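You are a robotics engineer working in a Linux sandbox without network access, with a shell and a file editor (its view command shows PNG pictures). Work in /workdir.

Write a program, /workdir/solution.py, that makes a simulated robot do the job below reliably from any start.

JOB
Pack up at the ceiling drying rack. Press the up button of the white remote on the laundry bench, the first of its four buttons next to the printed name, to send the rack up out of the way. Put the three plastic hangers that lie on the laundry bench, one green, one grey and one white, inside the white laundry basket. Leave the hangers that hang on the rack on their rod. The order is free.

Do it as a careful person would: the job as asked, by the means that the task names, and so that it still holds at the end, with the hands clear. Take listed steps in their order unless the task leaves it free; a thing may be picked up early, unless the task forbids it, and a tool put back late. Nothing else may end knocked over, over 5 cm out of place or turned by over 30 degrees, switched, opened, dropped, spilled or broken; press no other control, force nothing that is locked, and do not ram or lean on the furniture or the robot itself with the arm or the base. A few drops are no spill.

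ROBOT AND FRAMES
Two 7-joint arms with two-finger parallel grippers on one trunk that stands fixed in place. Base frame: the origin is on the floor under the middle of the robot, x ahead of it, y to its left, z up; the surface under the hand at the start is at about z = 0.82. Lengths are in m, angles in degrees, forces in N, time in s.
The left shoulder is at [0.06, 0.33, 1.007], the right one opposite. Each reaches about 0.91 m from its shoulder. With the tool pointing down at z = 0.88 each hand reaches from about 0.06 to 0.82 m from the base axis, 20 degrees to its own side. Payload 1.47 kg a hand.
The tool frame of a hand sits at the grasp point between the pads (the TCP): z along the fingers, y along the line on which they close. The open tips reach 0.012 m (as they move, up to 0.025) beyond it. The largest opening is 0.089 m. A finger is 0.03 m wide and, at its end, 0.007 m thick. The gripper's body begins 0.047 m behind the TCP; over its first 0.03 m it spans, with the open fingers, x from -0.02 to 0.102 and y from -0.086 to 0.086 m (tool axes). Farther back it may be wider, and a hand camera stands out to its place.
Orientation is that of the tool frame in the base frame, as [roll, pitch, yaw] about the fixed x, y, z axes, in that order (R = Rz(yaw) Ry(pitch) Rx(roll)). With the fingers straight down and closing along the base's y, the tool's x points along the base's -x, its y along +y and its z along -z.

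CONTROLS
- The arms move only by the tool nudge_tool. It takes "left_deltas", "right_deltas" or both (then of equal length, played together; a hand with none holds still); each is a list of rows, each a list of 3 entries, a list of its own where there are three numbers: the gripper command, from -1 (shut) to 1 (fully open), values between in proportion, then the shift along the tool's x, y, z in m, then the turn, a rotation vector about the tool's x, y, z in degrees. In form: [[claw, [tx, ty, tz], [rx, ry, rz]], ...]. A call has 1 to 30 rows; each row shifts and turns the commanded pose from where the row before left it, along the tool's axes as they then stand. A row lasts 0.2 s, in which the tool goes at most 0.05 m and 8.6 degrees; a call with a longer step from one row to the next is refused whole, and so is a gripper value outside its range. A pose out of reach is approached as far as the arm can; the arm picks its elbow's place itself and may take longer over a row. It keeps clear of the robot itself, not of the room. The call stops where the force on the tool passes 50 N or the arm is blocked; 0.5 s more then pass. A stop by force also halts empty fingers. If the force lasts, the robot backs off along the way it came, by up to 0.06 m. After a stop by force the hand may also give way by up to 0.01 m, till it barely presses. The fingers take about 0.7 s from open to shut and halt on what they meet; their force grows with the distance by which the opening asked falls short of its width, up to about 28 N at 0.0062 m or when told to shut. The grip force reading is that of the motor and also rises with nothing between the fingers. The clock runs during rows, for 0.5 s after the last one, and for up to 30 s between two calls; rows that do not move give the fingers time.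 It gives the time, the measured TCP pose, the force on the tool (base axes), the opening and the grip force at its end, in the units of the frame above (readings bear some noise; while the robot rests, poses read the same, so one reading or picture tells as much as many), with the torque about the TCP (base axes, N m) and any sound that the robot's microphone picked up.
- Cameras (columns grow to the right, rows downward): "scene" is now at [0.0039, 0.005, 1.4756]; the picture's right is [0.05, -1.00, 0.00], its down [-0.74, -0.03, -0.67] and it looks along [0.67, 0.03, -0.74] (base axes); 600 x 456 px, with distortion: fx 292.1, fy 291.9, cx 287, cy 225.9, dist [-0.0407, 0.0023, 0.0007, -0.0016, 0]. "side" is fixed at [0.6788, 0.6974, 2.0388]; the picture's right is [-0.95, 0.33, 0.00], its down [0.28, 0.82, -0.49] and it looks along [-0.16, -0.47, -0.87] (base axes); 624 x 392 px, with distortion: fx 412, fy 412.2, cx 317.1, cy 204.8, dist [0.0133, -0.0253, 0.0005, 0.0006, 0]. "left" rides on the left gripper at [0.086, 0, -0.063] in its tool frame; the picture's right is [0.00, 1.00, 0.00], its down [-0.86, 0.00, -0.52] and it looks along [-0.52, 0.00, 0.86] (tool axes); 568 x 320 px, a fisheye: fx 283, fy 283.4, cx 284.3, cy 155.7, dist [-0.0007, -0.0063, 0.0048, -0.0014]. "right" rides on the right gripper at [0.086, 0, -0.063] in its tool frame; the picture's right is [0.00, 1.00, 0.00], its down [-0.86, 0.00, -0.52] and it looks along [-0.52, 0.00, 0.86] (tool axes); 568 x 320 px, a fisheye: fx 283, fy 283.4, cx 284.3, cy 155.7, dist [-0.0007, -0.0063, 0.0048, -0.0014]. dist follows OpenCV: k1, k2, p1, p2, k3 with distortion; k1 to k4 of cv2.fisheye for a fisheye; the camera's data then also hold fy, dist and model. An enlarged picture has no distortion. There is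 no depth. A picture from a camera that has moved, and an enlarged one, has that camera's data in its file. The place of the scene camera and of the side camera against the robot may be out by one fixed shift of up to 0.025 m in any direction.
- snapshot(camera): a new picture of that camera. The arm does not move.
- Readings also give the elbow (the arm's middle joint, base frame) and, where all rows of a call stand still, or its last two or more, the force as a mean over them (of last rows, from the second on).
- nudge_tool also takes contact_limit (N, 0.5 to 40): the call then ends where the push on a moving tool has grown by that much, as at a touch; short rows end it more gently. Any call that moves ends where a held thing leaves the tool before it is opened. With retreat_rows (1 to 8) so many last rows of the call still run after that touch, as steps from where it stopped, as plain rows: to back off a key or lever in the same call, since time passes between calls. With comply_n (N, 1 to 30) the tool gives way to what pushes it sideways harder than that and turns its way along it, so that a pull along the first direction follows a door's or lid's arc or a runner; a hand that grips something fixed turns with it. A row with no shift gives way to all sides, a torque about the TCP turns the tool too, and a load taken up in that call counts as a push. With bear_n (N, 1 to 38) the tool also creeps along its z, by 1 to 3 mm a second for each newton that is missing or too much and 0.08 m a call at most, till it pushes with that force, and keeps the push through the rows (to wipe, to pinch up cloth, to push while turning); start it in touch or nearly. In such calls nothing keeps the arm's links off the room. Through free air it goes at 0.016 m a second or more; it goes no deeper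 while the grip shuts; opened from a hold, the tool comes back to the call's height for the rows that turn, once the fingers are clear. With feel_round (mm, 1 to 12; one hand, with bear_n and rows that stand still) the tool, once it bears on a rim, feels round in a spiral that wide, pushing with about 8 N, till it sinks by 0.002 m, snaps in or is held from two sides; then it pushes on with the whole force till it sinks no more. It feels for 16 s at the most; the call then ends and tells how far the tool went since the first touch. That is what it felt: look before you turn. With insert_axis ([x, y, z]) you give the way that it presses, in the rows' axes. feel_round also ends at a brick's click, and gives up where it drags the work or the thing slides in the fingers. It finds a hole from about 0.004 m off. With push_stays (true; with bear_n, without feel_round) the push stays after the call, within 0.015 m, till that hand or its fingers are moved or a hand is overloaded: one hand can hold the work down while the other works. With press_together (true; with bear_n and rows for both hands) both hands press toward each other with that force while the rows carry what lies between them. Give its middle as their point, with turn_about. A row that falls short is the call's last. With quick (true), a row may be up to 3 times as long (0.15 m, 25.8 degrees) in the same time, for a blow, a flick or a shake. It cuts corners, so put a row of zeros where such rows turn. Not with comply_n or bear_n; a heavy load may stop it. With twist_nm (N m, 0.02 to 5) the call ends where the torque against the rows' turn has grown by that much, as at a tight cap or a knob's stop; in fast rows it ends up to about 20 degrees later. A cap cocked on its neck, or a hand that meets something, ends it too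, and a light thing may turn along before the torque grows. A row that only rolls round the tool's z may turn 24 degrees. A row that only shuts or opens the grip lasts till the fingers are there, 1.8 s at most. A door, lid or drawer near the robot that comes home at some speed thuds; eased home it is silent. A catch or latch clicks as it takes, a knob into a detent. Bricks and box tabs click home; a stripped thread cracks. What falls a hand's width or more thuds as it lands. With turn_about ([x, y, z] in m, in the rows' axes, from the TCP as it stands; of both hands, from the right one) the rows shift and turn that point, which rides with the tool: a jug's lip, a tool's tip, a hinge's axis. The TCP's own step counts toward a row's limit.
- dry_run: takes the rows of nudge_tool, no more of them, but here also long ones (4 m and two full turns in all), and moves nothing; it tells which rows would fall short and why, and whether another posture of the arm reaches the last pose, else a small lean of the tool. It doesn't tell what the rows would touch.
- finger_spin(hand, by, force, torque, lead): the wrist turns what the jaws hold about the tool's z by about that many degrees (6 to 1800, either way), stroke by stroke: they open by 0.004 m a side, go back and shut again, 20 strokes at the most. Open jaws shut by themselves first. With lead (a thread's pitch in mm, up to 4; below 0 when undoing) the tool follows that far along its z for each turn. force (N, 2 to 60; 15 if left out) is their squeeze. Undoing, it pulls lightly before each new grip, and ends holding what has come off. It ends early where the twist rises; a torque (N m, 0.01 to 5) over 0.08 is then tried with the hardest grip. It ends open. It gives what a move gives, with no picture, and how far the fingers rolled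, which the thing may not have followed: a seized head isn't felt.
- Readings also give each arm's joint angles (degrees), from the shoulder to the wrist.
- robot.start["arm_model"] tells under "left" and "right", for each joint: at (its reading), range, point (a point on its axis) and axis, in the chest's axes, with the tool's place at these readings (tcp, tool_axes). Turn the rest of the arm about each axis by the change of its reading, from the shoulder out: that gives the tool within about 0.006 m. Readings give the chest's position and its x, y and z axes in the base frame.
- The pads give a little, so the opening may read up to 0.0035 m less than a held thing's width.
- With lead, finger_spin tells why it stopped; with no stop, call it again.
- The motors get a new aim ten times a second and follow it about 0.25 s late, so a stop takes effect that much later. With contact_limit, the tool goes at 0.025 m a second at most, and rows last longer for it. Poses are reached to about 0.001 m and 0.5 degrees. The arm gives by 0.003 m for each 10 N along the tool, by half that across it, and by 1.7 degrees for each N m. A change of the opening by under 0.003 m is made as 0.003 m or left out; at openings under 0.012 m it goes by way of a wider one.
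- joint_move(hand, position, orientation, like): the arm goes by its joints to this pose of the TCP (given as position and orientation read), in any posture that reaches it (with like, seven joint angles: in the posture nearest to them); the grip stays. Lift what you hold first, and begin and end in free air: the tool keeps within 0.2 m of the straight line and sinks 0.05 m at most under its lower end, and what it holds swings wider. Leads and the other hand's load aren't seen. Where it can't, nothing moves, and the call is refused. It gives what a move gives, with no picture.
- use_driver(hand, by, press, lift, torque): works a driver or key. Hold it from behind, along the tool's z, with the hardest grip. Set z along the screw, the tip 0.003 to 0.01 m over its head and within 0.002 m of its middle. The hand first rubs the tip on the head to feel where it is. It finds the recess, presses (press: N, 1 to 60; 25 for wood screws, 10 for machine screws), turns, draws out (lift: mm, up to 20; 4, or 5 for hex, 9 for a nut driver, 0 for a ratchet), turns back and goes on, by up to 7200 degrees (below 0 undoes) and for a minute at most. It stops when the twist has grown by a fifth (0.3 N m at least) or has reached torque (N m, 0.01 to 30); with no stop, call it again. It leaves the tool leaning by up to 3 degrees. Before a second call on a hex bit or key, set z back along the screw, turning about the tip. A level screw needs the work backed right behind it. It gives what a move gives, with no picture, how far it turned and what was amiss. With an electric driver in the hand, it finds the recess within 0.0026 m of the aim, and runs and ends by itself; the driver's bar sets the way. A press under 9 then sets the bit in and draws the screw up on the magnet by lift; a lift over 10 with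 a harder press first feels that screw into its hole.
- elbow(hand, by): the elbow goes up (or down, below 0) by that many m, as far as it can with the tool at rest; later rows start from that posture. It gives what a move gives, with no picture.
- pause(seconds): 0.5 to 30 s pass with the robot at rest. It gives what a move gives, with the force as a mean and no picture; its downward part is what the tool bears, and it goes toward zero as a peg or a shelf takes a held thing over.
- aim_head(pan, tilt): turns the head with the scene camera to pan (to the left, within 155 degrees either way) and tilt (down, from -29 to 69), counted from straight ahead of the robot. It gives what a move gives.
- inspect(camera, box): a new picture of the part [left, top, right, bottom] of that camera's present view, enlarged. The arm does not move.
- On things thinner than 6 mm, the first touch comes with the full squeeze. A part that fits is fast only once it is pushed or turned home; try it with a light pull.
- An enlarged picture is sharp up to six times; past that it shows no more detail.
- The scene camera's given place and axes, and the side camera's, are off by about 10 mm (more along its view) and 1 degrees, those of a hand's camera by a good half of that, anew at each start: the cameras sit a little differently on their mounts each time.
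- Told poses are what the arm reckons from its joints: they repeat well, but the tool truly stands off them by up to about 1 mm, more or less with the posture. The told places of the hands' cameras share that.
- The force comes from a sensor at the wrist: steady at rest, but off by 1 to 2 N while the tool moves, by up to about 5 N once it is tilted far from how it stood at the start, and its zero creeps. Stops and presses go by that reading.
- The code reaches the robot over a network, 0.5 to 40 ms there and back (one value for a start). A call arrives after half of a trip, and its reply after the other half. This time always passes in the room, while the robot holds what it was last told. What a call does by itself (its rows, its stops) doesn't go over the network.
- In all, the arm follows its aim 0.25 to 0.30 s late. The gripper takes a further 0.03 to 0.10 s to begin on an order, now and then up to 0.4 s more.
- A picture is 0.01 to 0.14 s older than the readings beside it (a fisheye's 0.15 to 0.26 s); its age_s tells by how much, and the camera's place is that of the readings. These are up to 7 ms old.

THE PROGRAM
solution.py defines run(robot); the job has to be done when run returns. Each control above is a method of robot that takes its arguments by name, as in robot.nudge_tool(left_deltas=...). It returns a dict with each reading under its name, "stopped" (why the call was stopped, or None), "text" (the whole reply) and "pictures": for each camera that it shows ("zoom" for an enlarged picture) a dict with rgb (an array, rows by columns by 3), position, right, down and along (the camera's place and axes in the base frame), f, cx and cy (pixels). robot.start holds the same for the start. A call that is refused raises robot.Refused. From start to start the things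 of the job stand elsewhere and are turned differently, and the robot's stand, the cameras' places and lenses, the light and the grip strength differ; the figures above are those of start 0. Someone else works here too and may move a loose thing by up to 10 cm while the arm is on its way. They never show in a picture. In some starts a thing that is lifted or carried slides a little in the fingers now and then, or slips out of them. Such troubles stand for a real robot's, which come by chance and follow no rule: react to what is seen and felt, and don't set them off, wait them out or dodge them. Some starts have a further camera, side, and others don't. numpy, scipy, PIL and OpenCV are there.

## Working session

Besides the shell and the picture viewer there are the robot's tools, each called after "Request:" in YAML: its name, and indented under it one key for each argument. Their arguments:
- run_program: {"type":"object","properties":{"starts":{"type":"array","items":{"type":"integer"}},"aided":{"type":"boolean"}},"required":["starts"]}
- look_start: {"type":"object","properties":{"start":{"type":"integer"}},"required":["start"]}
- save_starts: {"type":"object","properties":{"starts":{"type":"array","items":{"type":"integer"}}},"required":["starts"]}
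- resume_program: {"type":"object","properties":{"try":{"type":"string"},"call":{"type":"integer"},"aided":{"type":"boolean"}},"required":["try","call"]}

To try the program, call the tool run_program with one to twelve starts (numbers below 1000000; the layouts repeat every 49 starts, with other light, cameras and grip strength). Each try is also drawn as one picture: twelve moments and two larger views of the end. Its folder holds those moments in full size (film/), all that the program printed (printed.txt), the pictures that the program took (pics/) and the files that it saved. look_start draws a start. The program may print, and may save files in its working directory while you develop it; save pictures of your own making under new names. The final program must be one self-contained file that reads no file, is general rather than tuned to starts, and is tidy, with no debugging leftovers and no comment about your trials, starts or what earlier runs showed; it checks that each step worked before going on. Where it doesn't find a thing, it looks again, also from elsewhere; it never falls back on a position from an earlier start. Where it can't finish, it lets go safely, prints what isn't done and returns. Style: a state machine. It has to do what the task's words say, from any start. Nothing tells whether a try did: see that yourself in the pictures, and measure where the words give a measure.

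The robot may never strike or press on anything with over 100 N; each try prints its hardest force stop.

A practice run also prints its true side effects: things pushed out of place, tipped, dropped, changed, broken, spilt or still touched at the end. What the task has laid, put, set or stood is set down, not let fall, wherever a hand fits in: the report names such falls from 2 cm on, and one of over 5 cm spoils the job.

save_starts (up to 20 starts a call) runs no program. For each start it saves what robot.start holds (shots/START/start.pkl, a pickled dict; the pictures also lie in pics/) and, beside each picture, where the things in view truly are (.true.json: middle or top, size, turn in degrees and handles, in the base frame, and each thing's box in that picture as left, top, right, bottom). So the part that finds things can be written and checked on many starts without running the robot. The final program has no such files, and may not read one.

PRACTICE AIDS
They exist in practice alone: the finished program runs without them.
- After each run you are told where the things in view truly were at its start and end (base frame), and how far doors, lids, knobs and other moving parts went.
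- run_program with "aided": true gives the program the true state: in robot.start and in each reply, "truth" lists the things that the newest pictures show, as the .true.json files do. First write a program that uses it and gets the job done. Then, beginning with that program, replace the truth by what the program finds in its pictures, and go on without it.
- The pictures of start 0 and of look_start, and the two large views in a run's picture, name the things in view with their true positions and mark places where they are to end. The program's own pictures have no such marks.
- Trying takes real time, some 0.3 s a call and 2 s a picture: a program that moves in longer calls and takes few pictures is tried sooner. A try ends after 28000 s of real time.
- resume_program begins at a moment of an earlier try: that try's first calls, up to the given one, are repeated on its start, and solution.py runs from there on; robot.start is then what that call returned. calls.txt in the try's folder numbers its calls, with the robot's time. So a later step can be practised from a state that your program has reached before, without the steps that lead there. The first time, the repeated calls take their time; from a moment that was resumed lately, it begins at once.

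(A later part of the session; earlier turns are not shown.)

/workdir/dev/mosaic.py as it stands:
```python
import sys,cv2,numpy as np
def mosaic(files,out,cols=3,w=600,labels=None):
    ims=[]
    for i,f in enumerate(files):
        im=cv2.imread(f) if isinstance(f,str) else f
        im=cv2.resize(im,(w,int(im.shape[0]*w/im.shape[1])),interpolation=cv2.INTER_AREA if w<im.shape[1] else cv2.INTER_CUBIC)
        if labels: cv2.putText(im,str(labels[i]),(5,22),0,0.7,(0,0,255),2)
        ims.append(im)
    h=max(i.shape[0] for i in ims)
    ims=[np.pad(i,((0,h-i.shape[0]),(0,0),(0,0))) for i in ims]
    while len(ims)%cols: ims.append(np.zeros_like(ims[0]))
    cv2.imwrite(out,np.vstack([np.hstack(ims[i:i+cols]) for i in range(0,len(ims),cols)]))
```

View /workdir/dev/m1.png

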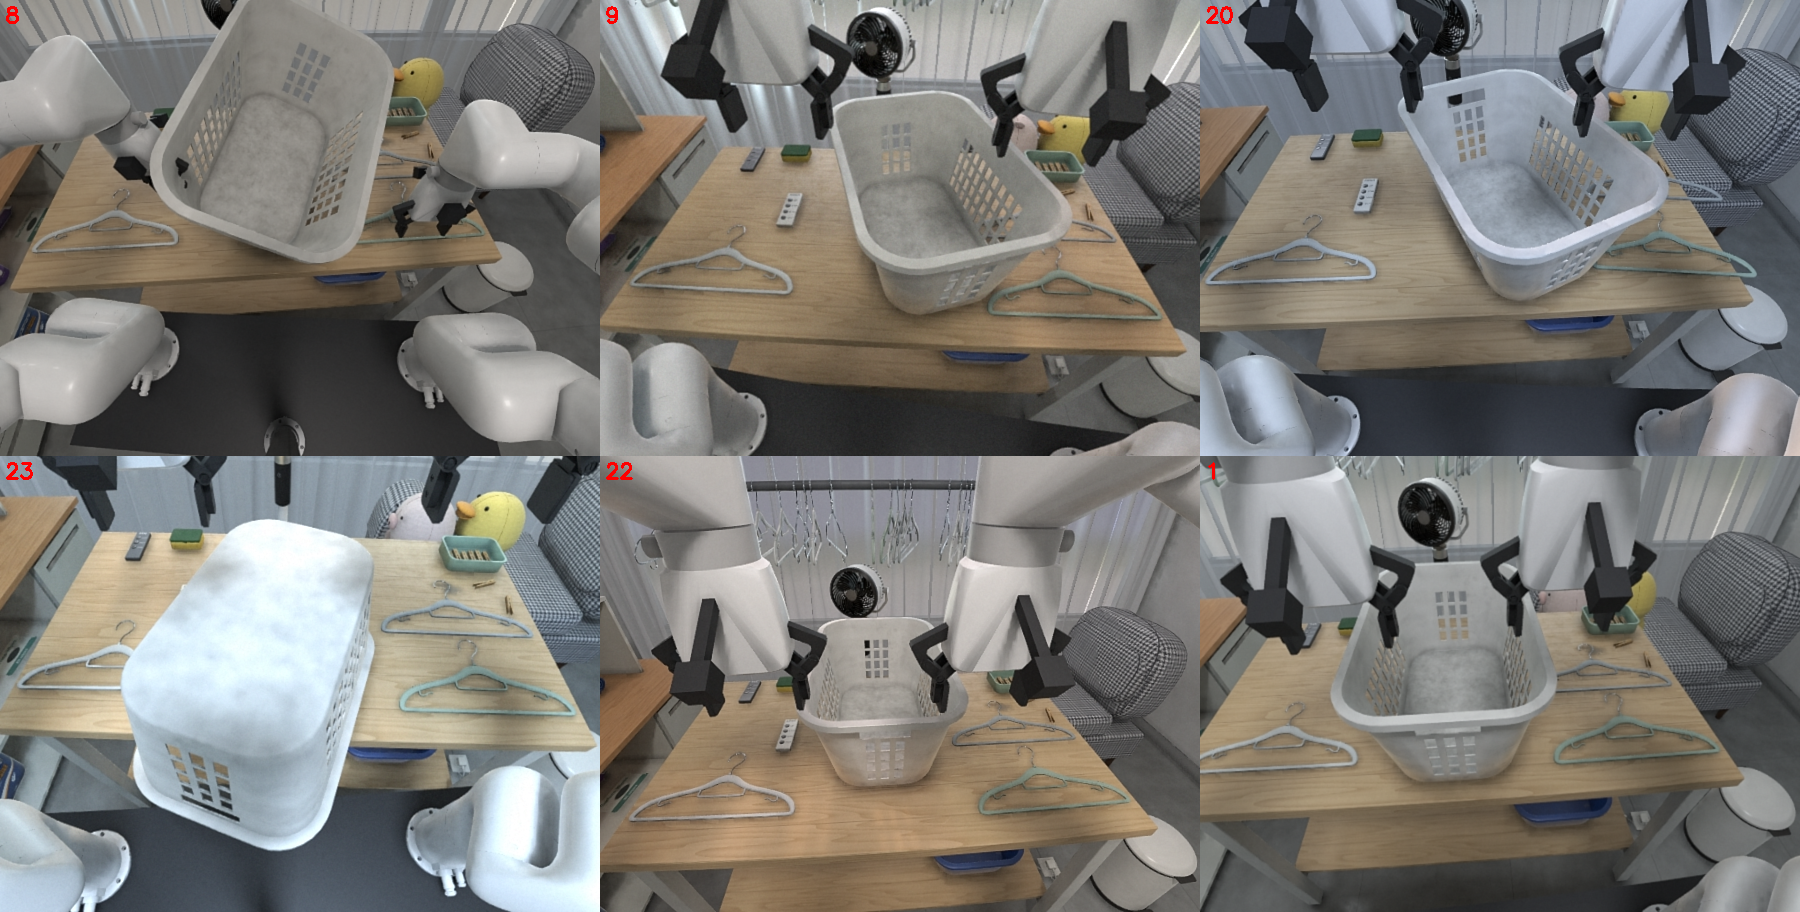

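View /workdir/dev/m2.png

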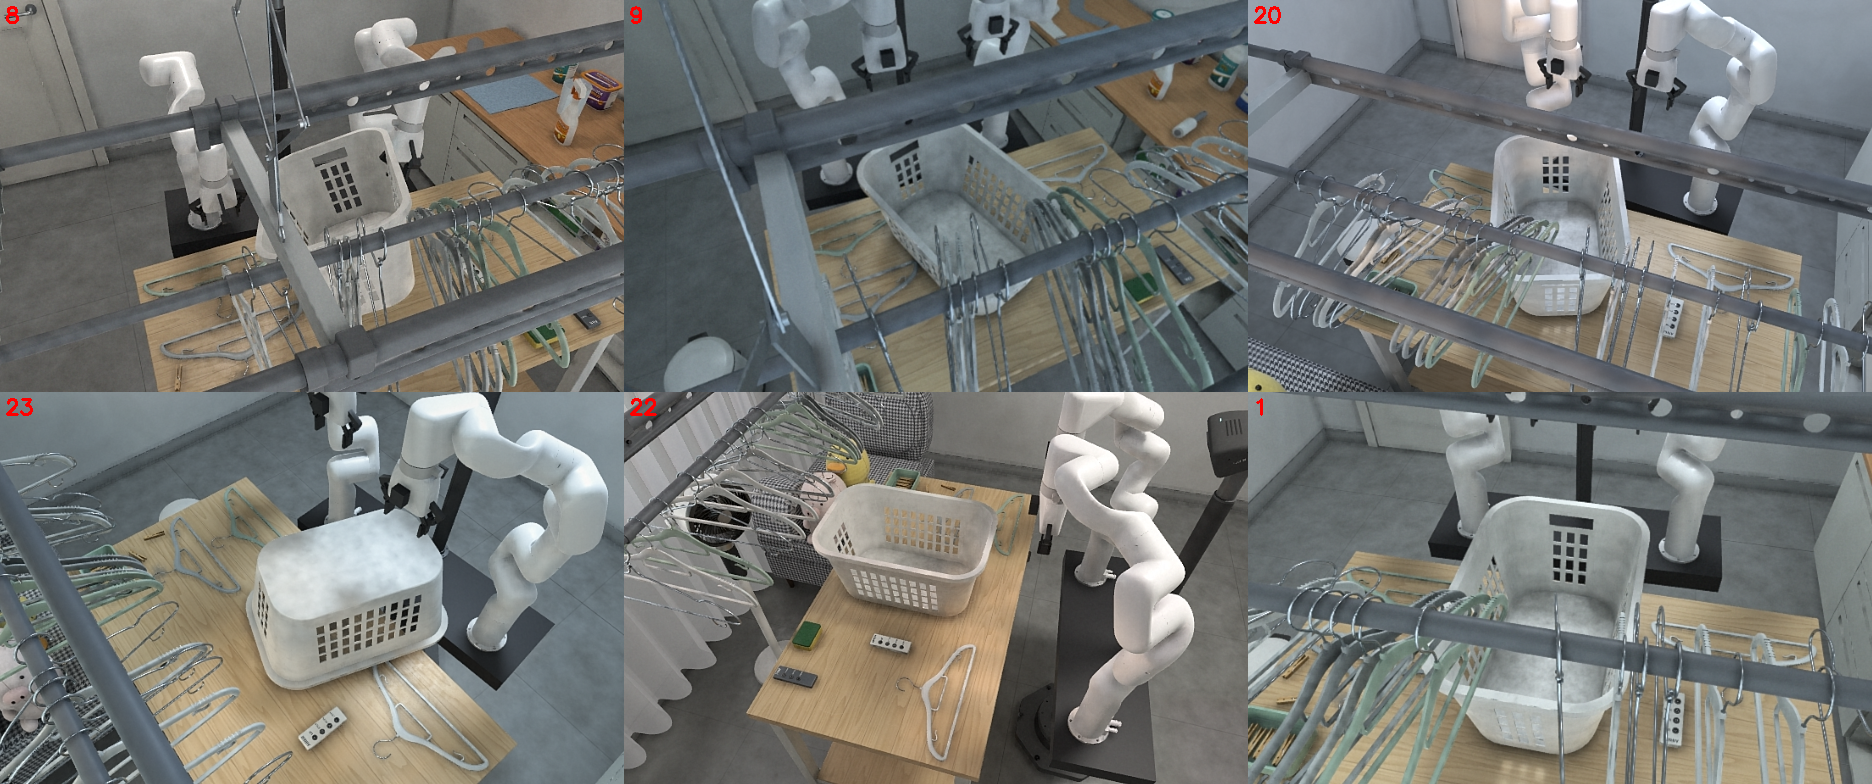

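Request:
save_starts:
  starts: [57,106,72,121,58,107,69,118,70,76,81,82,49,50,71,52]

```text
shots/57: start.pkl, pics/000_scene.true.json, pics/000_right.true.json, pics/000_left.true.json, pics/000_side.true.json
shots/106: start.pkl, pics/000_scene.true.json, pics/000_right.true.json, pics/000_left.true.json, pics/000_side.true.json
shots/72: start.pkl, pics/000_scene.true.json, pics/000_right.true.json, pics/000_left.true.json, pics/000_side.true.json
shots/121: start.pkl, pics/000_scene.true.json, pics/000_right.true.json, pics/000_left.true.json, pics/000_side.true.json
shots/58: start.pkl, pics/000_scene.true.json, pics/000_right.true.json, pics/000_left.true.json, pics/000_side.true.json
shots/107: start.pkl, pics/000_scene.true.json, pics/000_right.true.json, pics/000_left.true.json, pics/000_side.true.json
shots/69: start.pkl, pics/000_scene.true.json, pics/000_right.true.json, pics/000_left.true.json, pics/000_side.true.json
shots/118: start.pkl, pics/000_scene.true.json, pics/000_right.true.json, pics/000_left.true.json, pics/000_side.true.json
start 70: the simulator could not run this start; take another
start 76: the simulator could not run this start; take another
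start 81: the simulator could not run this start; take another
start 82: the simulator could not run this start; take another
shots/49: start.pkl, pics/000_scene.true.json, pics/000_right.true.json, pics/000_left.true.json, pics/000_side.true.json
shots/50: start.pkl, pics/000_scene.true.json, pics/000_right.true.json, pics/000_left.true.json, pics/000_side.true.json
shots/71: start.pkl, pics/000_scene.true.json, pics/000_right.true.json, pics/000_left.true.json, pics/000_side.true.json
shots/52: start.pkl, pics/000_scene.true.json, pics/000_right.true.json, pics/000_left.true.json, pics/000_side.true.json
```

```bash
cd /workdir; cat > dev/lst.py <<'E'
import pickle,json,glob,os,sys
import numpy as np
for n in map(int,sys.argv[1:]):
    s=pickle.load(open(f'/workdir/shots/{n}/start.pkl','rb'))
    th={}
    for f in glob.glob(f'/workdir/shots/{n}/pics/*.true.json'):
        for t in json.load(open(f))['things']:
            th[(t['name'],tuple(t.get('centre',[])))]=t
    print(n,n%49, len(s['pictures']), np.round(s['left_position'],2), np.round(s['right_position'],2), s['head pan, tilt'], end=' ')
    for k,t in sorted(th.items()):
        if 'size' in t:
            print('|',t['name'][-6:],t['centre'],t['yaw'],t['tilt'],end='')
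    print()
E
python3 dev/lst.py 8 57 106 23 72 121 9 58 107 20 69 118 0 49 1 50 22 71 3 52
cd dev; python3 - <<'E'
from mosaic import *
S=[57,106,72,121,58,69]
mosaic([f'../shots/{s}/pics/000_scene.png' for s in S],'m1.png',3,600,S)
E
```

```text
8 8 4 [0.35 0.26 1.05] [ 0.3  -0.29  0.97] [2.0, 56.5] | remote [0.592, 0.41, 0.827] -84.0 0| basket [0.504, 0.036, 1.028] 165.0 24| hanger [0.406, 0.521, 0.823] -84.0 90| hanger [0.468, -0.337, 0.823] -84.0 90| hanger [0.696, -0.303, 0.823] -84.0 90
57 8 4 [0.35 0.26 1.05] [ 0.31 -0.29  0.97] [2.3, 53.4] | remote [0.592, 0.41, 0.827] -84.0 0| basket [0.504, 0.036, 1.028] 165.0 24| hanger [0.406, 0.521, 0.823] -84.0 90| hanger [0.468, -0.337, 0.823] -84.0 90| hanger [0.696, -0.303, 0.823] -84.0 90
106 8 4 [0.35 0.26 1.05] [ 0.31 -0.29  0.97] [4.0, 50.8] | remote [0.592, 0.41, 0.827] -84.0 0| basket [0.504, 0.036, 1.028] 165.0 24| hanger [0.406, 0.521, 0.823] -84.0 90| hanger [0.468, -0.337, 0.823] -84.0 90| hanger [0.696, -0.303, 0.823] -84.0 90
23 23 4 [0.31 0.09 1.28] [ 0.25 -0.2   1.32] [-4.6, 56.1] | basket [0.368, -0.01, 0.958] 156.0 179| hanger [0.401, -0.505, 0.823] -95.0 90| hanger [0.514, 0.355, 0.823] -94.0 90| hanger [0.631, -0.516, 0.823] -95.0 90
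72 23 4 [0.31 0.07 1.28] [ 0.33 -0.21  1.28] [-3.7, 56.5] | basket [0.368, -0.01, 0.958] 156.0 179| hanger [0.401, -0.505, 0.823] -95.0 90| hanger [0.514, 0.355, 0.823] -94.0 90| hanger [0.631, -0.516, 0.823] -95.0 90
121 23 4 [0.39 0.05 1.28] [ 0.33 -0.21  1.28] [-5.7, 55.9] | basket [0.368, -0.01, 0.958] 156.0 179| hanger [0.401, -0.505, 0.823] -95.0 90| hanger [0.514, 0.355, 0.823] -94.0 90| hanger [0.631, -0.516, 0.823] -95.0 90
9 9 4 [0.27 0.17 1.3 ] [ 0.3  -0.11  1.28] [8.1, 46.5] | basket [0.565, 0.011, 0.955] -157.0 0| hanger [0.41, 0.506, 0.823] -84.0 90| hanger [0.472, -0.353, 0.823] -84.0 90| hanger [0.703, -0.326, 0.823] -84.0 90
58 9 4 [0.27 0.17 1.32] [ 0.31 -0.09  1.28] [7.1, 53.0] | basket [0.565, 0.011, 0.955] -157.0 0| hanger [0.41, 0.506, 0.823] -84.0 90| hanger [0.472, -0.353, 0.823] -84.0 90| hanger [0.703, -0.326, 0.823] -84.0 90
107 9 4 [0.28 0.16 1.28] [ 0.31 -0.06  1.28] [7.8, 51.4] | basket [0.565, 0.011, 0.955] -157.0 0| hanger [0.41, 0.506, 0.823] -84.0 90| hanger [0.472, -0.353, 0.823] -84.0 90| hanger [0.703, -0.326, 0.823] -84.0 90
20 20 4 [0.28 0.15 1.31] [ 0.3  -0.12  1.28] [1.8, 50.1] | basket [0.557, -0.021, 0.958] 28.0 1| hanger [0.447, 0.505, 0.823] -85.0 90| hanger [0.509, -0.427, 0.823] -92.0 90| hanger [0.767, -0.457, 0.823] -90.0 90
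69 20 4 [0.29 0.14 1.28] [ 0.3  -0.12  1.28] [1.8, 50.5] | basket [0.557, -0.021, 0.958] 28.0 1| hanger [0.447, 0.505, 0.823] -85.0 90| hanger [0.509, -0.427, 0.823] -92.0 90| hanger [0.766, -0.456, 0.823] -89.0 90
118 20 4 [0.29 0.13 1.28] [ 0.31 -0.08  1.28] [3.4, 47.4] | basket [0.557, -0.021, 0.958] 28.0 1| hanger [0.447, 0.505, 0.823] -85.0 90| hanger [0.509, -0.427, 0.823] -92.0 90| hanger [0.766, -0.455, 0.823] -90.0 90
0 0 4 [0.3  0.1  1.28] [ 0.28 -0.15  1.28] [2.7, 47.7] | basket [0.56, 0.016, 0.955] -174.0 0| hanger [0.461, 0.436, 0.823] -86.0 90| hanger [0.492, -0.424, 0.823] -86.0 90| hanger [0.721, -0.398, 0.823] -86.0 90
49 0 4 [0.29 0.14 1.28] [ 0.3  -0.11  1.32] [1.4, 51.5] | basket [0.56, 0.016, 0.955] -174.0 0| hanger [0.461, 0.436, 0.823] -86.0 90| hanger [0.492, -0.424, 0.823] -86.0 90| hanger [0.721, -0.398, 0.823] -86.0 90
1 1 4 [0.3  0.12 1.28] [ 0.3  -0.11  1.28] [-6.6, 42.2] | basket [0.619, 0.029, 0.955] 179.0 0| hanger [0.503, -0.397, 0.823] -92.0 90| hanger [0.557, 0.462, 0.823] -92.0 90| hanger [0.733, -0.393, 0.823] -92.0 90
50 1 4 [0.3  0.11 1.28] [ 0.3  -0.1   1.28] [-6.6, 46.3] | basket [0.619, 0.029, 0.955] 179.0 0| hanger [0.503, -0.397, 0.823] -92.0 90| hanger [0.557, 0.462, 0.823] -92.0 90| hanger [0.733, -0.393, 0.823] -92.0 90
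22 22 4 [0.3  0.1  1.28] [ 0.28 -0.15  1.28] [-6.4, 34.3] | basket [0.741, -0.074, 0.955] 177.0 0| hanger [0.49, -0.494, 0.823] -93.0 90| hanger [0.564, 0.363, 0.823] -93.0 90| hanger [0.72, -0.496, 0.823] -93.0 90
71 22 4 [0.31 0.08 1.31] [ 0.33 -0.21  1.28] [-4.9, 42.0] | basket [0.741, -0.074, 0.955] 177.0 0| hanger [0.49, -0.494, 0.823] -93.0 90| hanger [0.564, 0.363, 0.823] -93.0 90| hanger [0.72, -0.496, 0.823] -93.0 90
3 3 4 [0.29 0.13 1.31] [ 0.28 -0.15  1.28] [0.8, 48.2] | basket [0.664, 0.035, 0.955] -2.0 0| hanger [0.445, -0.41, 0.823] -89.0 90| hanger [0.467, 0.45, 0.823] -89.0 90| hanger [0.675, -0.398, 0.823] -89.0 90
52 3 4 [0.29 0.13 1.28] [ 0.28 -0.15  1.28] [2.2, 47.7] | basket [0.664, 0.035, 0.955] -2.0 0| hanger [0.445, -0.41, 0.823] -89.0 90| hanger [0.467, 0.45, 0.823] -89.0 90| hanger [0.675, -0.398, 0.823] -89.0 90
```

View /workdir/dev/m1.png

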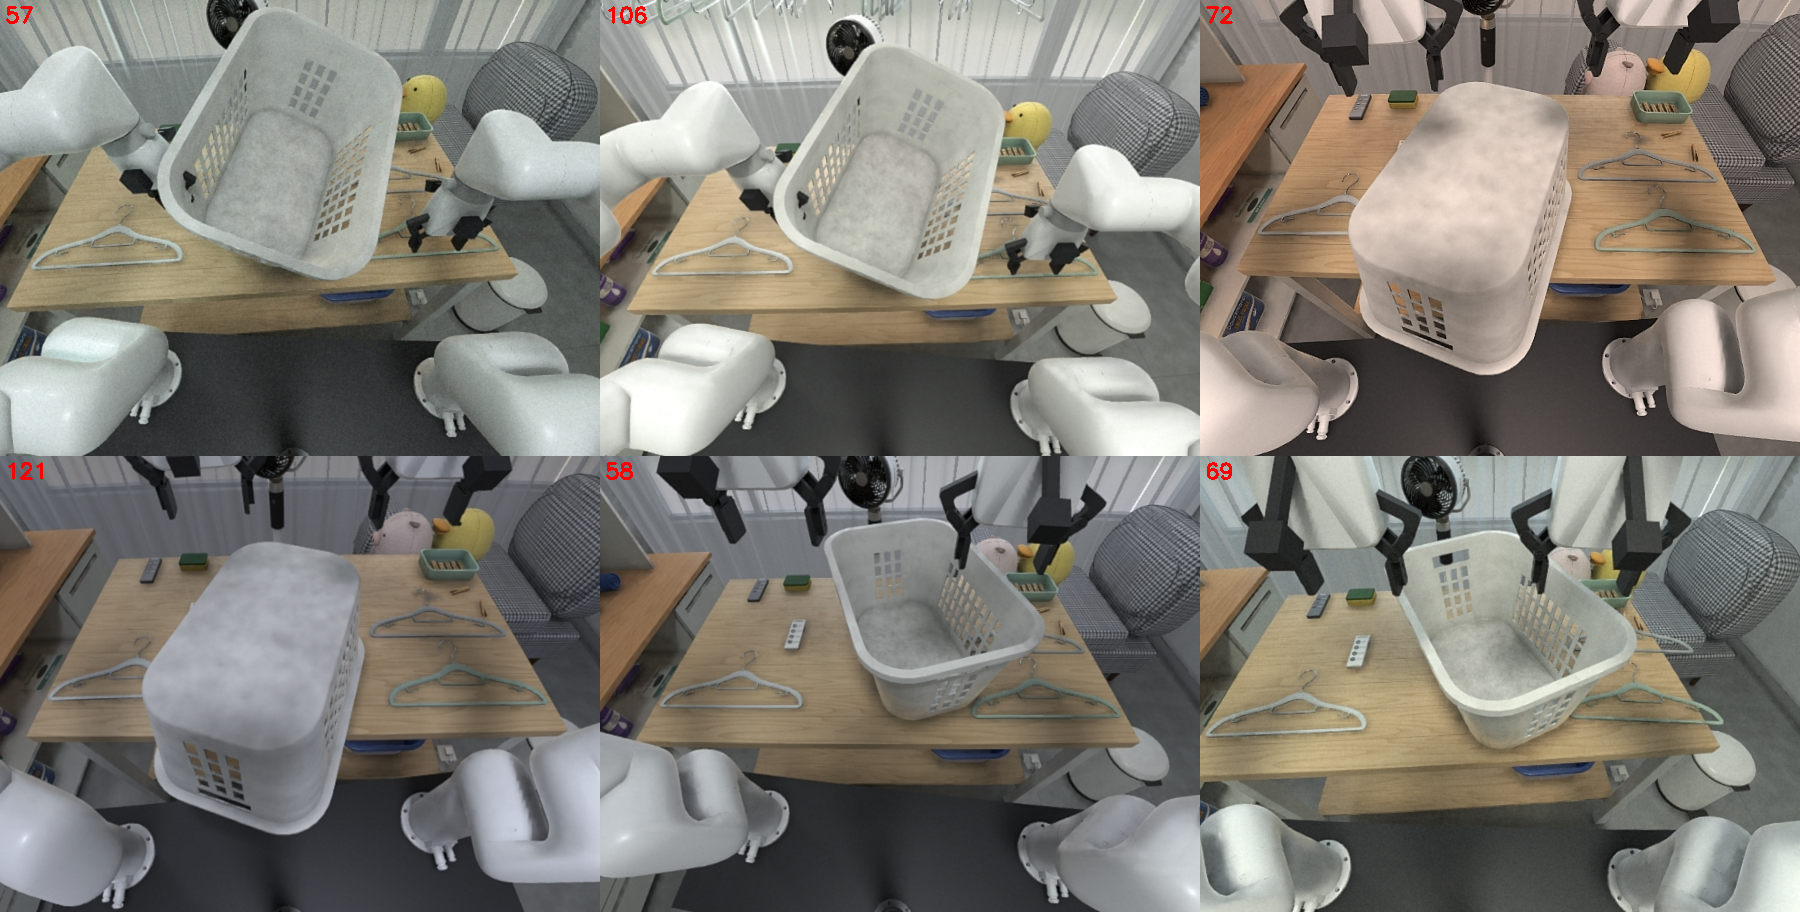

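```bash
cd /workdir; cat > dev/base.py <<'E'
import math, pickle, time
import numpy as np, cv2
from scipy.spatial.transform import Rotation as Rot

def rpy(o): return Rot.from_euler('xyz', o, degrees=True).as_matrix()
def down(yaw, pitch=0.0):
    """tool pointing down, its x axis at heading yaw; pitch>0 swings the camera's view toward straight down"""
    return Rot.from_euler('z', yaw, degrees=True).as_matrix() @ np.diag([1., -1., -1.]) @ Rot.from_euler('y', pitch, degrees=True).as_matrix()

class Bot:
    def __init__(s, robot):
        s.r = robot; s.last = robot.start; s.claw = {'left': 1.0, 'right': 1.0}; s.n = 0
    def pose(s, h): return np.array(s.last[h + '_position']), rpy(s.last[h + '_orientation'])
    def call(s, name, **kw):
        res = getattr(s.r, name)(**kw); s.n += 1
        if 'left_position' in res: s.last = res
        return res
    def rows(s, h, way, claw=None, step=0.045, turn=8.0):
        p, R = s.pose(h); rows = []
        if claw is not None: s.claw[h] = claw
        for q, Q in way:
            q = np.array(q, float); Q = R if Q is None else Q
            rv = Rot.from_matrix(R.T @ Q).as_rotvec(degrees=True)
            n = max(1, math.ceil(np.linalg.norm(q - p) / step), math.ceil(np.linalg.norm(rv) / turn))
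            d = (q - p) / n; dR = Rot.from_rotvec(rv / n, degrees=True).as_matrix()
            for i in range(n):
                rows.append([s.claw[h], (R.T @ d).tolist(), (rv / n).tolist()]); R = R @ dR
            p = q
        return rows
    def go(s, h, way, claw=None, step=0.045, turn=8.0, **kw):
        rows = s.rows(h, way, claw, step, turn)
        for i in range(0, len(rows), 30):
            res = s.call('nudge_tool', **{h + '_deltas': rows[i:i + 30]}, **kw)
            if res['stopped']: print('STOP', res['stopped']); break
        return res
    def grip(s, h, claw, n=1):
        s.claw[h] = claw
        return s.call('nudge_tool', **{h + '_deltas': [[claw, [0, 0, 0], [0, 0, 0]]] * n})
E
cat > dev/x1.py <<'E'
def run(robot):
    b = Bot(robot); log = []
    def keep(tag, res):
        log.append((tag, res)); print('==', tag, list(res.get('pictures', {}).keys())); print(res['text'])
    print(robot.start.get('truth'))
    keep('l1', b.go('left', [([0.40, 0.42, 1.28], down(135)), ([0.42, 0.44, 1.25], down(90))]))
    keep('r1', b.go('right', [([0.40, -0.42, 1.28], down(-135)), ([0.45, -0.44, 1.25], down(-90))]))
    keep('head', b.call('aim_head', pan=0, tilt=45))
    keep('head', b.call('aim_head', pan=0, tilt=0))
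    keep('l2', b.go('left', [([0.46, 0.40, 1.0], down(90, 31))]))
    keep('snap', b.call('snapshot', camera='left'))
    keep('zoom', b.call('inspect', camera='left', box=[180, 60, 400, 260]))
    keep('l3', b.go('left', [([0.64, 0.35, 0.95], down(90, 0))]))
    keep('zoom', b.call('inspect', camera='left', box=[180, 60, 400, 260]))
    pickle.dump(log, open('log.pkl', 'wb'))
E
cat dev/base.py dev/x1.py > solution.py
```

```text
(no output)
```

Request:
run_program:
  starts: [0]
  aided: true

```text
start 0: the program ran to its end; ended at 11 s after 9 calls; force stops 0; side effects: none; picture: runs/005_start0/film.png
truly, at the start (base frame, m): plastic hanger middle [0.492, -0.424, 0.823], turned -86.0 degrees; laundry basket middle [0.56, 0.016, 0.955], turned -174.0 degrees; plastic hanger middle [0.721, -0.398, 0.823], turned -86.0 degrees; plastic hanger middle [0.461, 0.436, 0.823], turned -86.0 degrees
truly, at the end (base frame, m): rack up button middle [0.676, 0.329, 0.836], slid to -0.0 (shut 0.0, open 0.002); plastic hanger middle [0.492, -0.424, 0.823], turned -86.0 degrees; laundry basket middle [0.56, 0.016, 0.955], turned -174.0 degrees; plastic hanger middle [0.721, -0.398, 0.823], turned -86.0 degrees; plastic hanger middle [0.461, 0.436, 0.823], turned -86.0 degrees
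truly, parts that move: rack up button slides from 0 (shut) to 2 (open) mm: -0 at the start, -0 to -0 on the way, -0 at the end
9.9, 0.1, -137.4]
right_contact_force: [0.3, 0.2, 0.1]
right_wrist_torque: [-0.03, 0.04, 0.0]
right_finger_gap: 0.0888
right_gripper_force: 0.0
right_joint angles: [126.8, -58.1, -26.1, 65.2, -67.1, 156.0, -175.4]
right_elbow: [0.2131, -0.495, 1.2019]
chest position: [0.0001, 0.0001, 1.0069]
chest axes: [[1.0, 0.0, 0.0], [0.0, 1.0, 0.0], [0.0, 0.0, 1.0]]
head pan, tilt: [-0.1, 0.1]
== l2 []
time: 9.2
left_position: [0.3956, 0.4039, 1.2774]
left_orientation: [179.7, -0.2, 136.8]
left_contact_force: [0.0, -0.3, -0.3]
left_wrist_torque: [0.06, -0.01, -0.01]
left_finger_gap: 0.0888
left_gripper_force: 0.0
left_joint angles: [127.5, -58.7, -26.2, 65.9, -67.6, 156.0, -175.6]
left_elbow: [0.2161, 0.4948, 1.1991]
left hand out of reach, approached as far as the arm can: row 1 (row 1: the arm would meet the robot's body; short by 0.033 m and 6.0 degrees)
right_position: [0.3926, -0.406, 1.2806]
right_orientation: [-179.9, 0.1, -137.4]
right_contact_force: [0.2, 0.2, 0.1]
right_wrist_torque: [-0.03, 0.04, 0.0]
right_finger_gap: 0.0888
right_gripper_force: 0.1
right_joint angles: [126.9, -58.1, -26.1, 65.2, -67.1, 156.0, -175.4]
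right_elbow: [0.2131, -0.495, 1.2019]
left joints allow a turn about the tool's z of: [0.0, -360.0]
chest position: [0.0001, 0.0001, 1.0069]
chest axes: [[1.0, 0.0, 0.0], [0.0, 1.0, 0.0], [0.0, 0.0, 1.0]]
head pan, tilt: [-0.1, 0.0]
== snap ['left']
taken
== zoom ['zoom']
2.33 times; it has an f, cx and cy of its own
== l3 []
time: 10.8
left_position: [0.4017, 0.4019, 1.2692]
left_orientation: [179.6, -0.3, 135.8]
left_contact_force: [-0.1, -0.2, 0.0]
left_wrist_torque: [0.02, -0.01, 0.0]
left_finger_gap: 0.0888
left_gripper_force: 0.1
left_joint angles: [129.1, -60.7, -25.5, 67.5, -68.9, 156.4, -175.3]
left_elbow: [0.224, 0.496, 1.1921]
left hand out of reach, approached as far as the arm can: row 1 (row 1: the arm would meet the robot's body; short by 0.031 m and 4.0 degrees)
right_position: [0.3926, -0.4061, 1.2806]
right_orientation: [-179.9, 0.1, -137.4]
right_contact_force: [0.1, 0.2, 0.0]
right_wrist_torque: [-0.04, 0.01, 0.0]
right_finger_gap: 0.0888
right_gripper_force: 0.0
right_joint angles: [126.9, -58.1, -26.1, 65.2, -67.1, 156.0, -175.4]
right_elbow: [0.2131, -0.495, 1.2019]
left joints allow a turn about the tool's z of: [0.0, -360.0]
chest position: [0.0001, 0.0001, 1.0069]
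chest axes: [[1.0, 0.0, 0.0], [0.0, 1.0, 0.0], [0.0, 0.0, 1.0]]
head pan, tilt: [-0.1, 0.0]
== zoom ['zoom']
2.33 times; it has an f, cx and cy of its own
```

```bash
cd /workdir; ls runs/005_start0 runs/005_start0/*/ | head -60; cat runs/005_start0/calls.txt | cut -c1-200; head -30 runs/005_start0/printed.txt | cut -c1-400
cat > dev/x1.py <<'E'
def run(robot):
    b = Bot(robot); log = []
    def keep(tag, res):
        log.append((tag, res)); print('==', tag, list(res.get('pictures', {}).keys())); print('\n'.join(l for l in res['text'].split('\n') if not l.startswith(('chest','head'))))
    keep('l1', b.go('left', [([0.36, 0.25, 1.28], down(-100)), ([0.42, 0.44, 1.28], down(0)), ([0.42, 0.44, 1.25], down(90))]))
    keep('r1', b.go('right', [([0.36, -0.25, 1.28], down(100)), ([0.42, -0.44, 1.28], down(0)), ([0.45, -0.44, 1.25], down(-90))]))
    keep('head', b.call('aim_head', pan=0, tilt=45))
    keep('head', b.call('aim_head', pan=0, tilt=0))
    keep('l2', b.go('left', [([0.46, 0.40, 1.05], down(90, 0))]))
    keep('snap', b.call('snapshot', camera='left'))
    keep('zoom', b.call('inspect', camera='left', box=[184, 0, 384, 200]))
    keep('l3', b.go('left', [([0.66, 0.38, 0.93], down(90, 0))]))
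    keep('snap', b.call('snapshot', camera='left'))
    keep('zoom', b.call('inspect', camera='left', box=[184, 20, 384, 220]))
    keep('r2', b.go('right', [([0.49, -0.47, 0.98], down(-90, 0))]))
    keep('snap', b.call('snapshot', camera='right'))
    keep('zoom', b.call('inspect', camera='right', box=[184, 0, 384, 200]))
    keep('grip', b.grip('right', -1))
    keep('snap', b.call('snapshot', camera='right'))
    keep('snap', b.call('snapshot', camera='side'))
    pickle.dump(log, open('log.pkl', 'wb'))
E
cat dev/base.py dev/x1.py > solution.py
```

```text
runs/005_start0:
calls.txt
film
film.png
log.pkl
pics
printed.txt
solution.py

runs/005_start0/film/:
00_0s.png
01_0s.png
02_0s.png
03_6s.png
04_6s.png
05_6s.png
06_6s.png
07_6s.png
08_6s.png
09_11s.png
10_11s.png
11_11s.png

runs/005_start0/pics/:
000_left.json
000_left.png
000_right.json
000_right.png
000_scene.json
000_scene.png
000_side.json
000_side.png
007_left.json
007_left.png
008_zoom.json
008_zoom.png
010_zoom.json
010_zoom.png
1 3.1 s nudge_tool
2 5.8 s nudge_tool
3 6.9 s aim_head
4 8.4 s aim_head
5 9.2 s nudge_tool
6 9.2 s snapshot
7 9.2 s inspect
8 10.8 s nudge_tool
9 10.8 s inspect
[{'name': 'plastic hanger', 'centre': [0.492, -0.424, 0.823], 'size': [0.409, 0.006, 0.215], 'yaw': -86.0, 'tilt': 90, 'foot_top_z': [0.82, 0.826]}, {'name': 'laundry basket', 'centre': [0.56, 0.016, 0.955], 'size': [0.58, 0.39, 0.27], 'yaw': -174.0, 'tilt': 0, 'foot_top_z': [0.82, 1.09], 'handles': [[0.838, 0.047, 1.075], [0.281, -0.016, 1.075]]}, {'name': 'plastic hanger', 'centre': [0.721, -0.3
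== l1 []
time: 3.1
left_position: [0.3946, 0.4035, 1.2804]
left_orientation: [-180.0, 0.1, 137.3]
left_contact_force: [0.1, -0.1, -0.2]
left_wrist_torque: [0.02, 0.01, -0.01]
left_finger_gap: 0.0888
left_gripper_force: 0.0
left_joint angles: [127.6, -58.1, -26.1, 64.8, -67.6, 156.1, -175.3]
left_elbow: [0.215, 0.4929, 1.202]
left hand out of reach, approached as far as the arm can: row 8 (row 8: the arm would meet the robot's body; short by 0.017 m and 2.0 degrees)
right_position: [0.2823, -0.1512, 1.2811]
right_orientation: [-180.0, 0.1, -179.9]
right_contact_force: [0.0, 0.0, 0.2]
right_wrist_torque: [0.0, 0.01, 0.0]
right_finger_gap: 0.0888
right_gripper_force: 0.0
right_joint angles: [51.5, -21.6, -7.6, 83.4, -3.2, 118.0, -137.2]
right_elbow: [0.0281, -0.3811, 1.299]
left joints allow a turn about the tool's z of: [0.0, -360.0]
chest position: [0.0001, 0.0001, 1.0069]
chest axes: [[1.0, 0.0, 0.0], [0.0, 1.0, 0.0], [0.0, 0.0, 1.0]]
head pan, tilt: [2.7, 47.7]
== r1 []
time: 5.8
left_position: [0.3945, 0.4038, 1.2804]
left_orientation: [-180.0, 0.1, 137.3]
left_contact_force: [0.1, -0.1, -0.1]
left_wrist_torque: [0.0, 0.0, 0.0]
```

Request:
run_program:
  starts: [0]
  aided: true

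```text
start 0: the program ran to its end; ended at 26 s after 18 calls; force stops 0; side effects: none; picture: runs/006_start0/film.png
truly, at the start (base frame, m): plastic hanger middle [0.492, -0.424, 0.823], turned -86.0 degrees; laundry basket middle [0.56, 0.016, 0.955], turned -174.0 degrees; plastic hanger middle [0.721, -0.398, 0.823], turned -86.0 degrees; plastic hanger middle [0.461, 0.436, 0.823], turned -86.0 degrees
truly, at the end (base frame, m): rack up button middle [0.676, 0.329, 0.836], slid to -0.0 (shut 0.0, open 0.002); plastic hanger middle [0.492, -0.424, 0.823], turned -86.0 degrees; laundry basket middle [0.56, 0.016, 0.955], turned -174.0 degrees; plastic hanger middle [0.721, -0.398, 0.823], turned -86.0 degrees; plastic hanger middle [0.461, 0.436, 0.823], turned -86.0 degrees; rack stop button middle [0.651, 0.327, 0.836], slid to -0.0 (shut 0.0, open 0.002); rack down button middle [0.626, 0.325, 0.836], slid to -0.0 (shut 0.0, open 0.002); drying rack remote middle [0.643, 0.318, 0.827], turned -86.0 degrees; rack light button middle [0.601, 0.324, 0.836], slid to -0.0 (shut 0.0, open 0.002); fan swing button middle [0.861, 0.542, 0.836], slid to -0.0 (shut 0.0, open 0.002); sponge middle [0.918, 0.388, 0.836]; fan remote middle [0.878, 0.536, 0.827], turned -86.0 degrees; peg jaw middle [0.751, -0.569, 0.825], turned to -0.0 degrees (shut 0.0, open 16.0); clothes peg middle [0.745, -0.575, 0.825], turned -11.0 degrees; clothes peg middle [0.824, -0.522, 0.825], turned -66.0 degrees; peg jaw middle [0.833, -0.523, 0.825], turned to -0.0 degrees (shut 0.0, open 16.0)
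truly, parts that move: rack up button slides from 0 (shut) to 2 (open) mm: -0 at the start, -0 to -0 on the way, -0 at the end; rack light button slides from 0 (shut) to 2 (open) mm: -0 at the start, -0 to -0 on the way, -0 at the end; rack down button slides from 0 (shut) to 2 (open) mm: -0 at the start, -0 to -0 on the way, -0 at the end; rack stop button slides from 0 (shut) to 2 (open) mm: -0 at the start, -0 to -0 on the way, -0 at the end; fan swing button slides from 0 (shut) to 2 (open) mm: -0 at the start, -0 to -0 on the way, -0 at the end; fan speed button slides from 0 (shut) to 2 (open) mm: -0 at the start, -0 to -0 on the way, -0 at the end; peg jaw turns from 0 (shut) to 16 (open) degrees: -0 at the start, -0 to -0 on the way, -0 at the end; peg jaw turns from 0 (shut) to 16 (open) degrees: -0 at the start, -0 to -0 on the way, -0 at the end
ow a turn about the tool's z of: [310.0, -100.0]
== snap ['left']
taken
== zoom ['zoom']
2.42 times; it has an f, cx and cy of its own
== l3 []
time: 22.7
left_position: [0.6607, 0.3816, 0.9293]
left_orientation: [-180.0, 0.0, 90.3]
left_contact_force: [-0.1, -0.1, -0.3]
left_wrist_torque: [0.0, -0.01, 0.0]
left_finger_gap: 0.0888
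left_gripper_force: 0.1
left_joint angles: [-3.3, 27.6, -2.1, 86.1, 1.1, 66.4, 84.7]
left_elbow: [0.2421, 0.342, 1.242]
right_position: [0.4501, -0.4402, 1.25]
right_orientation: [179.9, 0.2, -89.9]
right_contact_force: [0.2, 0.0, 0.0]
right_wrist_torque: [0.0, 0.03, 0.0]
right_finger_gap: 0.0888
right_gripper_force: 0.1
right_joint angles: [3.9, -3.1, -18.6, 72.0, -0.9, 111.1, 74.9]
right_elbow: [0.095, -0.3442, 1.3021]
left joints allow a turn about the tool's z of: [280.0, -100.0]
== snap ['left']
taken
== zoom ['zoom']
2.49 times; it has an f, cx and cy of its own
== r2 []
time: 24.8
left_position: [0.6612, 0.3813, 0.9303]
left_orientation: [179.9, 0.0, 90.3]
left_contact_force: [-0.1, 0.0, 0.0]
left_wrist_torque: [-0.01, -0.01, 0.0]
left_finger_gap: 0.0888
left_gripper_force: 0.0
left_joint angles: [-3.3, 27.5, -2.1, 86.1, 1.1, 66.3, 84.8]
left_elbow: [0.2408, 0.342, 1.243]
right_position: [0.49, -0.4706, 0.9802]
right_orientation: [-180.0, -0.2, -89.8]
right_contact_force: [0.0, 0.1, -0.1]
right_wrist_torque: [-0.02, 0.0, 0.0]
right_finger_gap: 0.0888
right_gripper_force: 0.0
right_joint angles: [1.6, -3.9, -19.1, 119.0, -1.7, 64.7, 73.1]
right_elbow: [0.0898, -0.3461, 1.3032]
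right joints allow a turn about the tool's z of: [100.0, -250.0]
== snap ['right']
taken
== zoom ['zoom']
2.42 times; it has an f, cx and cy of its own
== grip []
time: 26.2
left_position: [0.6612, 0.3813, 0.9303]
left_orientation: [179.9, 0.0, 90.3]
left_contact_force: [0.2, -0.1, -0.1]
left_mean force: [0.05, 0.01, -0.09]
left_wrist_torque: [0.01, 0.03, 0.0]
left_finger_gap: 0.0888
left_gripper_force: 0.1
left_joint angles: [-3.3, 27.5, -2.1, 86.1, 1.1, 66.3, 84.8]
left_elbow: [0.2408, 0.342, 1.243]
right_position: [0.49, -0.4704, 0.9802]
right_orientation: [-180.0, -0.3, -89.8]
right_contact_force: [0.1, 0.1, 0.1]
right_mean force: [0.0, 0.1, -0.08]
right_wrist_torque: [-0.02, 0.02, -0.01]
right_finger_gap: 0.0
right_gripper_force: 22.0
right_joint angles: [1.6, -4.0, -19.1, 119.0, -1.7, 64.7, 73.1]
right_elbow: [0.0898, -0.3461, 1.3032]
right joints allow a turn about the tool's z of: [100.0, -250.0]
== snap ['right']
taken
== snap ['side']
taken
```

```bash
cd /workdir; ls runs/006_start0/pics/*.png; cd dev; python3 - <<'E'
from mosaic import *
import glob
f=[x for x in sorted(glob.glob('../runs/006_start0/pics/*.png')) if '000_' not in x]
print([cv2.imread(x).shape for x in f])
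mosaic(f,'m1.png',3,640,[x.split('/')[-1] for x in f])
E
grep -n "left_joint\|right_joint\|^==\|reach" ../runs/006_start0/printed.txt | head -30
```

```text
runs/006_start0/pics/000_left.png
runs/006_start0/pics/000_right.png
runs/006_start0/pics/000_scene.png
runs/006_start0/pics/000_side.png
runs/006_start0/pics/011_left.png
runs/006_start0/pics/012_zoom.png
runs/006_start0/pics/014_left.png
runs/006_start0/pics/015_zoom.png
runs/006_start0/pics/017_right.png
runs/006_start0/pics/018_zoom.png
runs/006_start0/pics/021_right.png
runs/006_start0/pics/022_side.png
[(320, 568, 3), (568, 568, 3), (320, 568, 3), (568, 568, 3), (320, 568, 3), (568, 568, 3), (320, 568, 3), (392, 624, 3)]
1:== l1 []
9:left_joint angles: [-7.2, -9.0, -8.1, 78.4, -1.4, 110.5, 74.3]
17:right_joint angles: [51.5, -21.6, -7.6, 83.4, -3.2, 118.0, -137.2]
20:== r1 []
28:left_joint angles: [-7.1, -9.1, -8.1, 78.6, -1.4, 110.4, 74.2]
36:right_joint angles: [4.0, -3.1, -18.5, 72.1, -0.9, 111.1, 75.1]
39:== head []
47:left_joint angles: [-7.1, -9.1, -8.1, 78.6, -1.4, 110.4, 74.2]
55:right_joint angles: [3.9, -3.0, -18.6, 72.0, -0.9, 111.1, 74.9]
57:== head []
65:left_joint angles: [-7.1, -9.1, -8.1, 78.6, -1.4, 110.4, 74.2]
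73:right_joint angles: [3.9, -3.0, -18.6, 72.0, -0.9, 111.1, 74.9]
75:== l2 []
83:left_joint angles: [-5.5, -14.2, -3.9, 118.0, -1.0, 76.3, 80.8]
91:right_joint angles: [3.9, -3.0, -18.6, 72.0, -0.9, 111.1, 74.9]
94:== snap ['left']
96:== zoom ['zoom']
98:== l3 []
106:left_joint angles: [-3.3, 27.6, -2.1, 86.1, 1.1, 66.4, 84.7]
114:right_joint angles: [3.9, -3.1, -18.6, 72.0, -0.9, 111.1, 74.9]
117:== snap ['left']
119:== zoom ['zoom']
121:== r2 []
129:left_joint angles: [-3.3, 27.5, -2.1, 86.1, 1.1, 66.3, 84.8]
137:right_joint angles: [1.6, -3.9, -19.1, 119.0, -1.7, 64.7, 73.1]
140:== snap ['right']
142:== zoom ['zoom']
144:== grip []
153:left_joint angles: [-3.3, 27.5, -2.1, 86.1, 1.1, 66.3, 84.8]
162:right_joint angles: [1.6, -4.0, -19.1, 119.0, -1.7, 64.7, 73.1]
```

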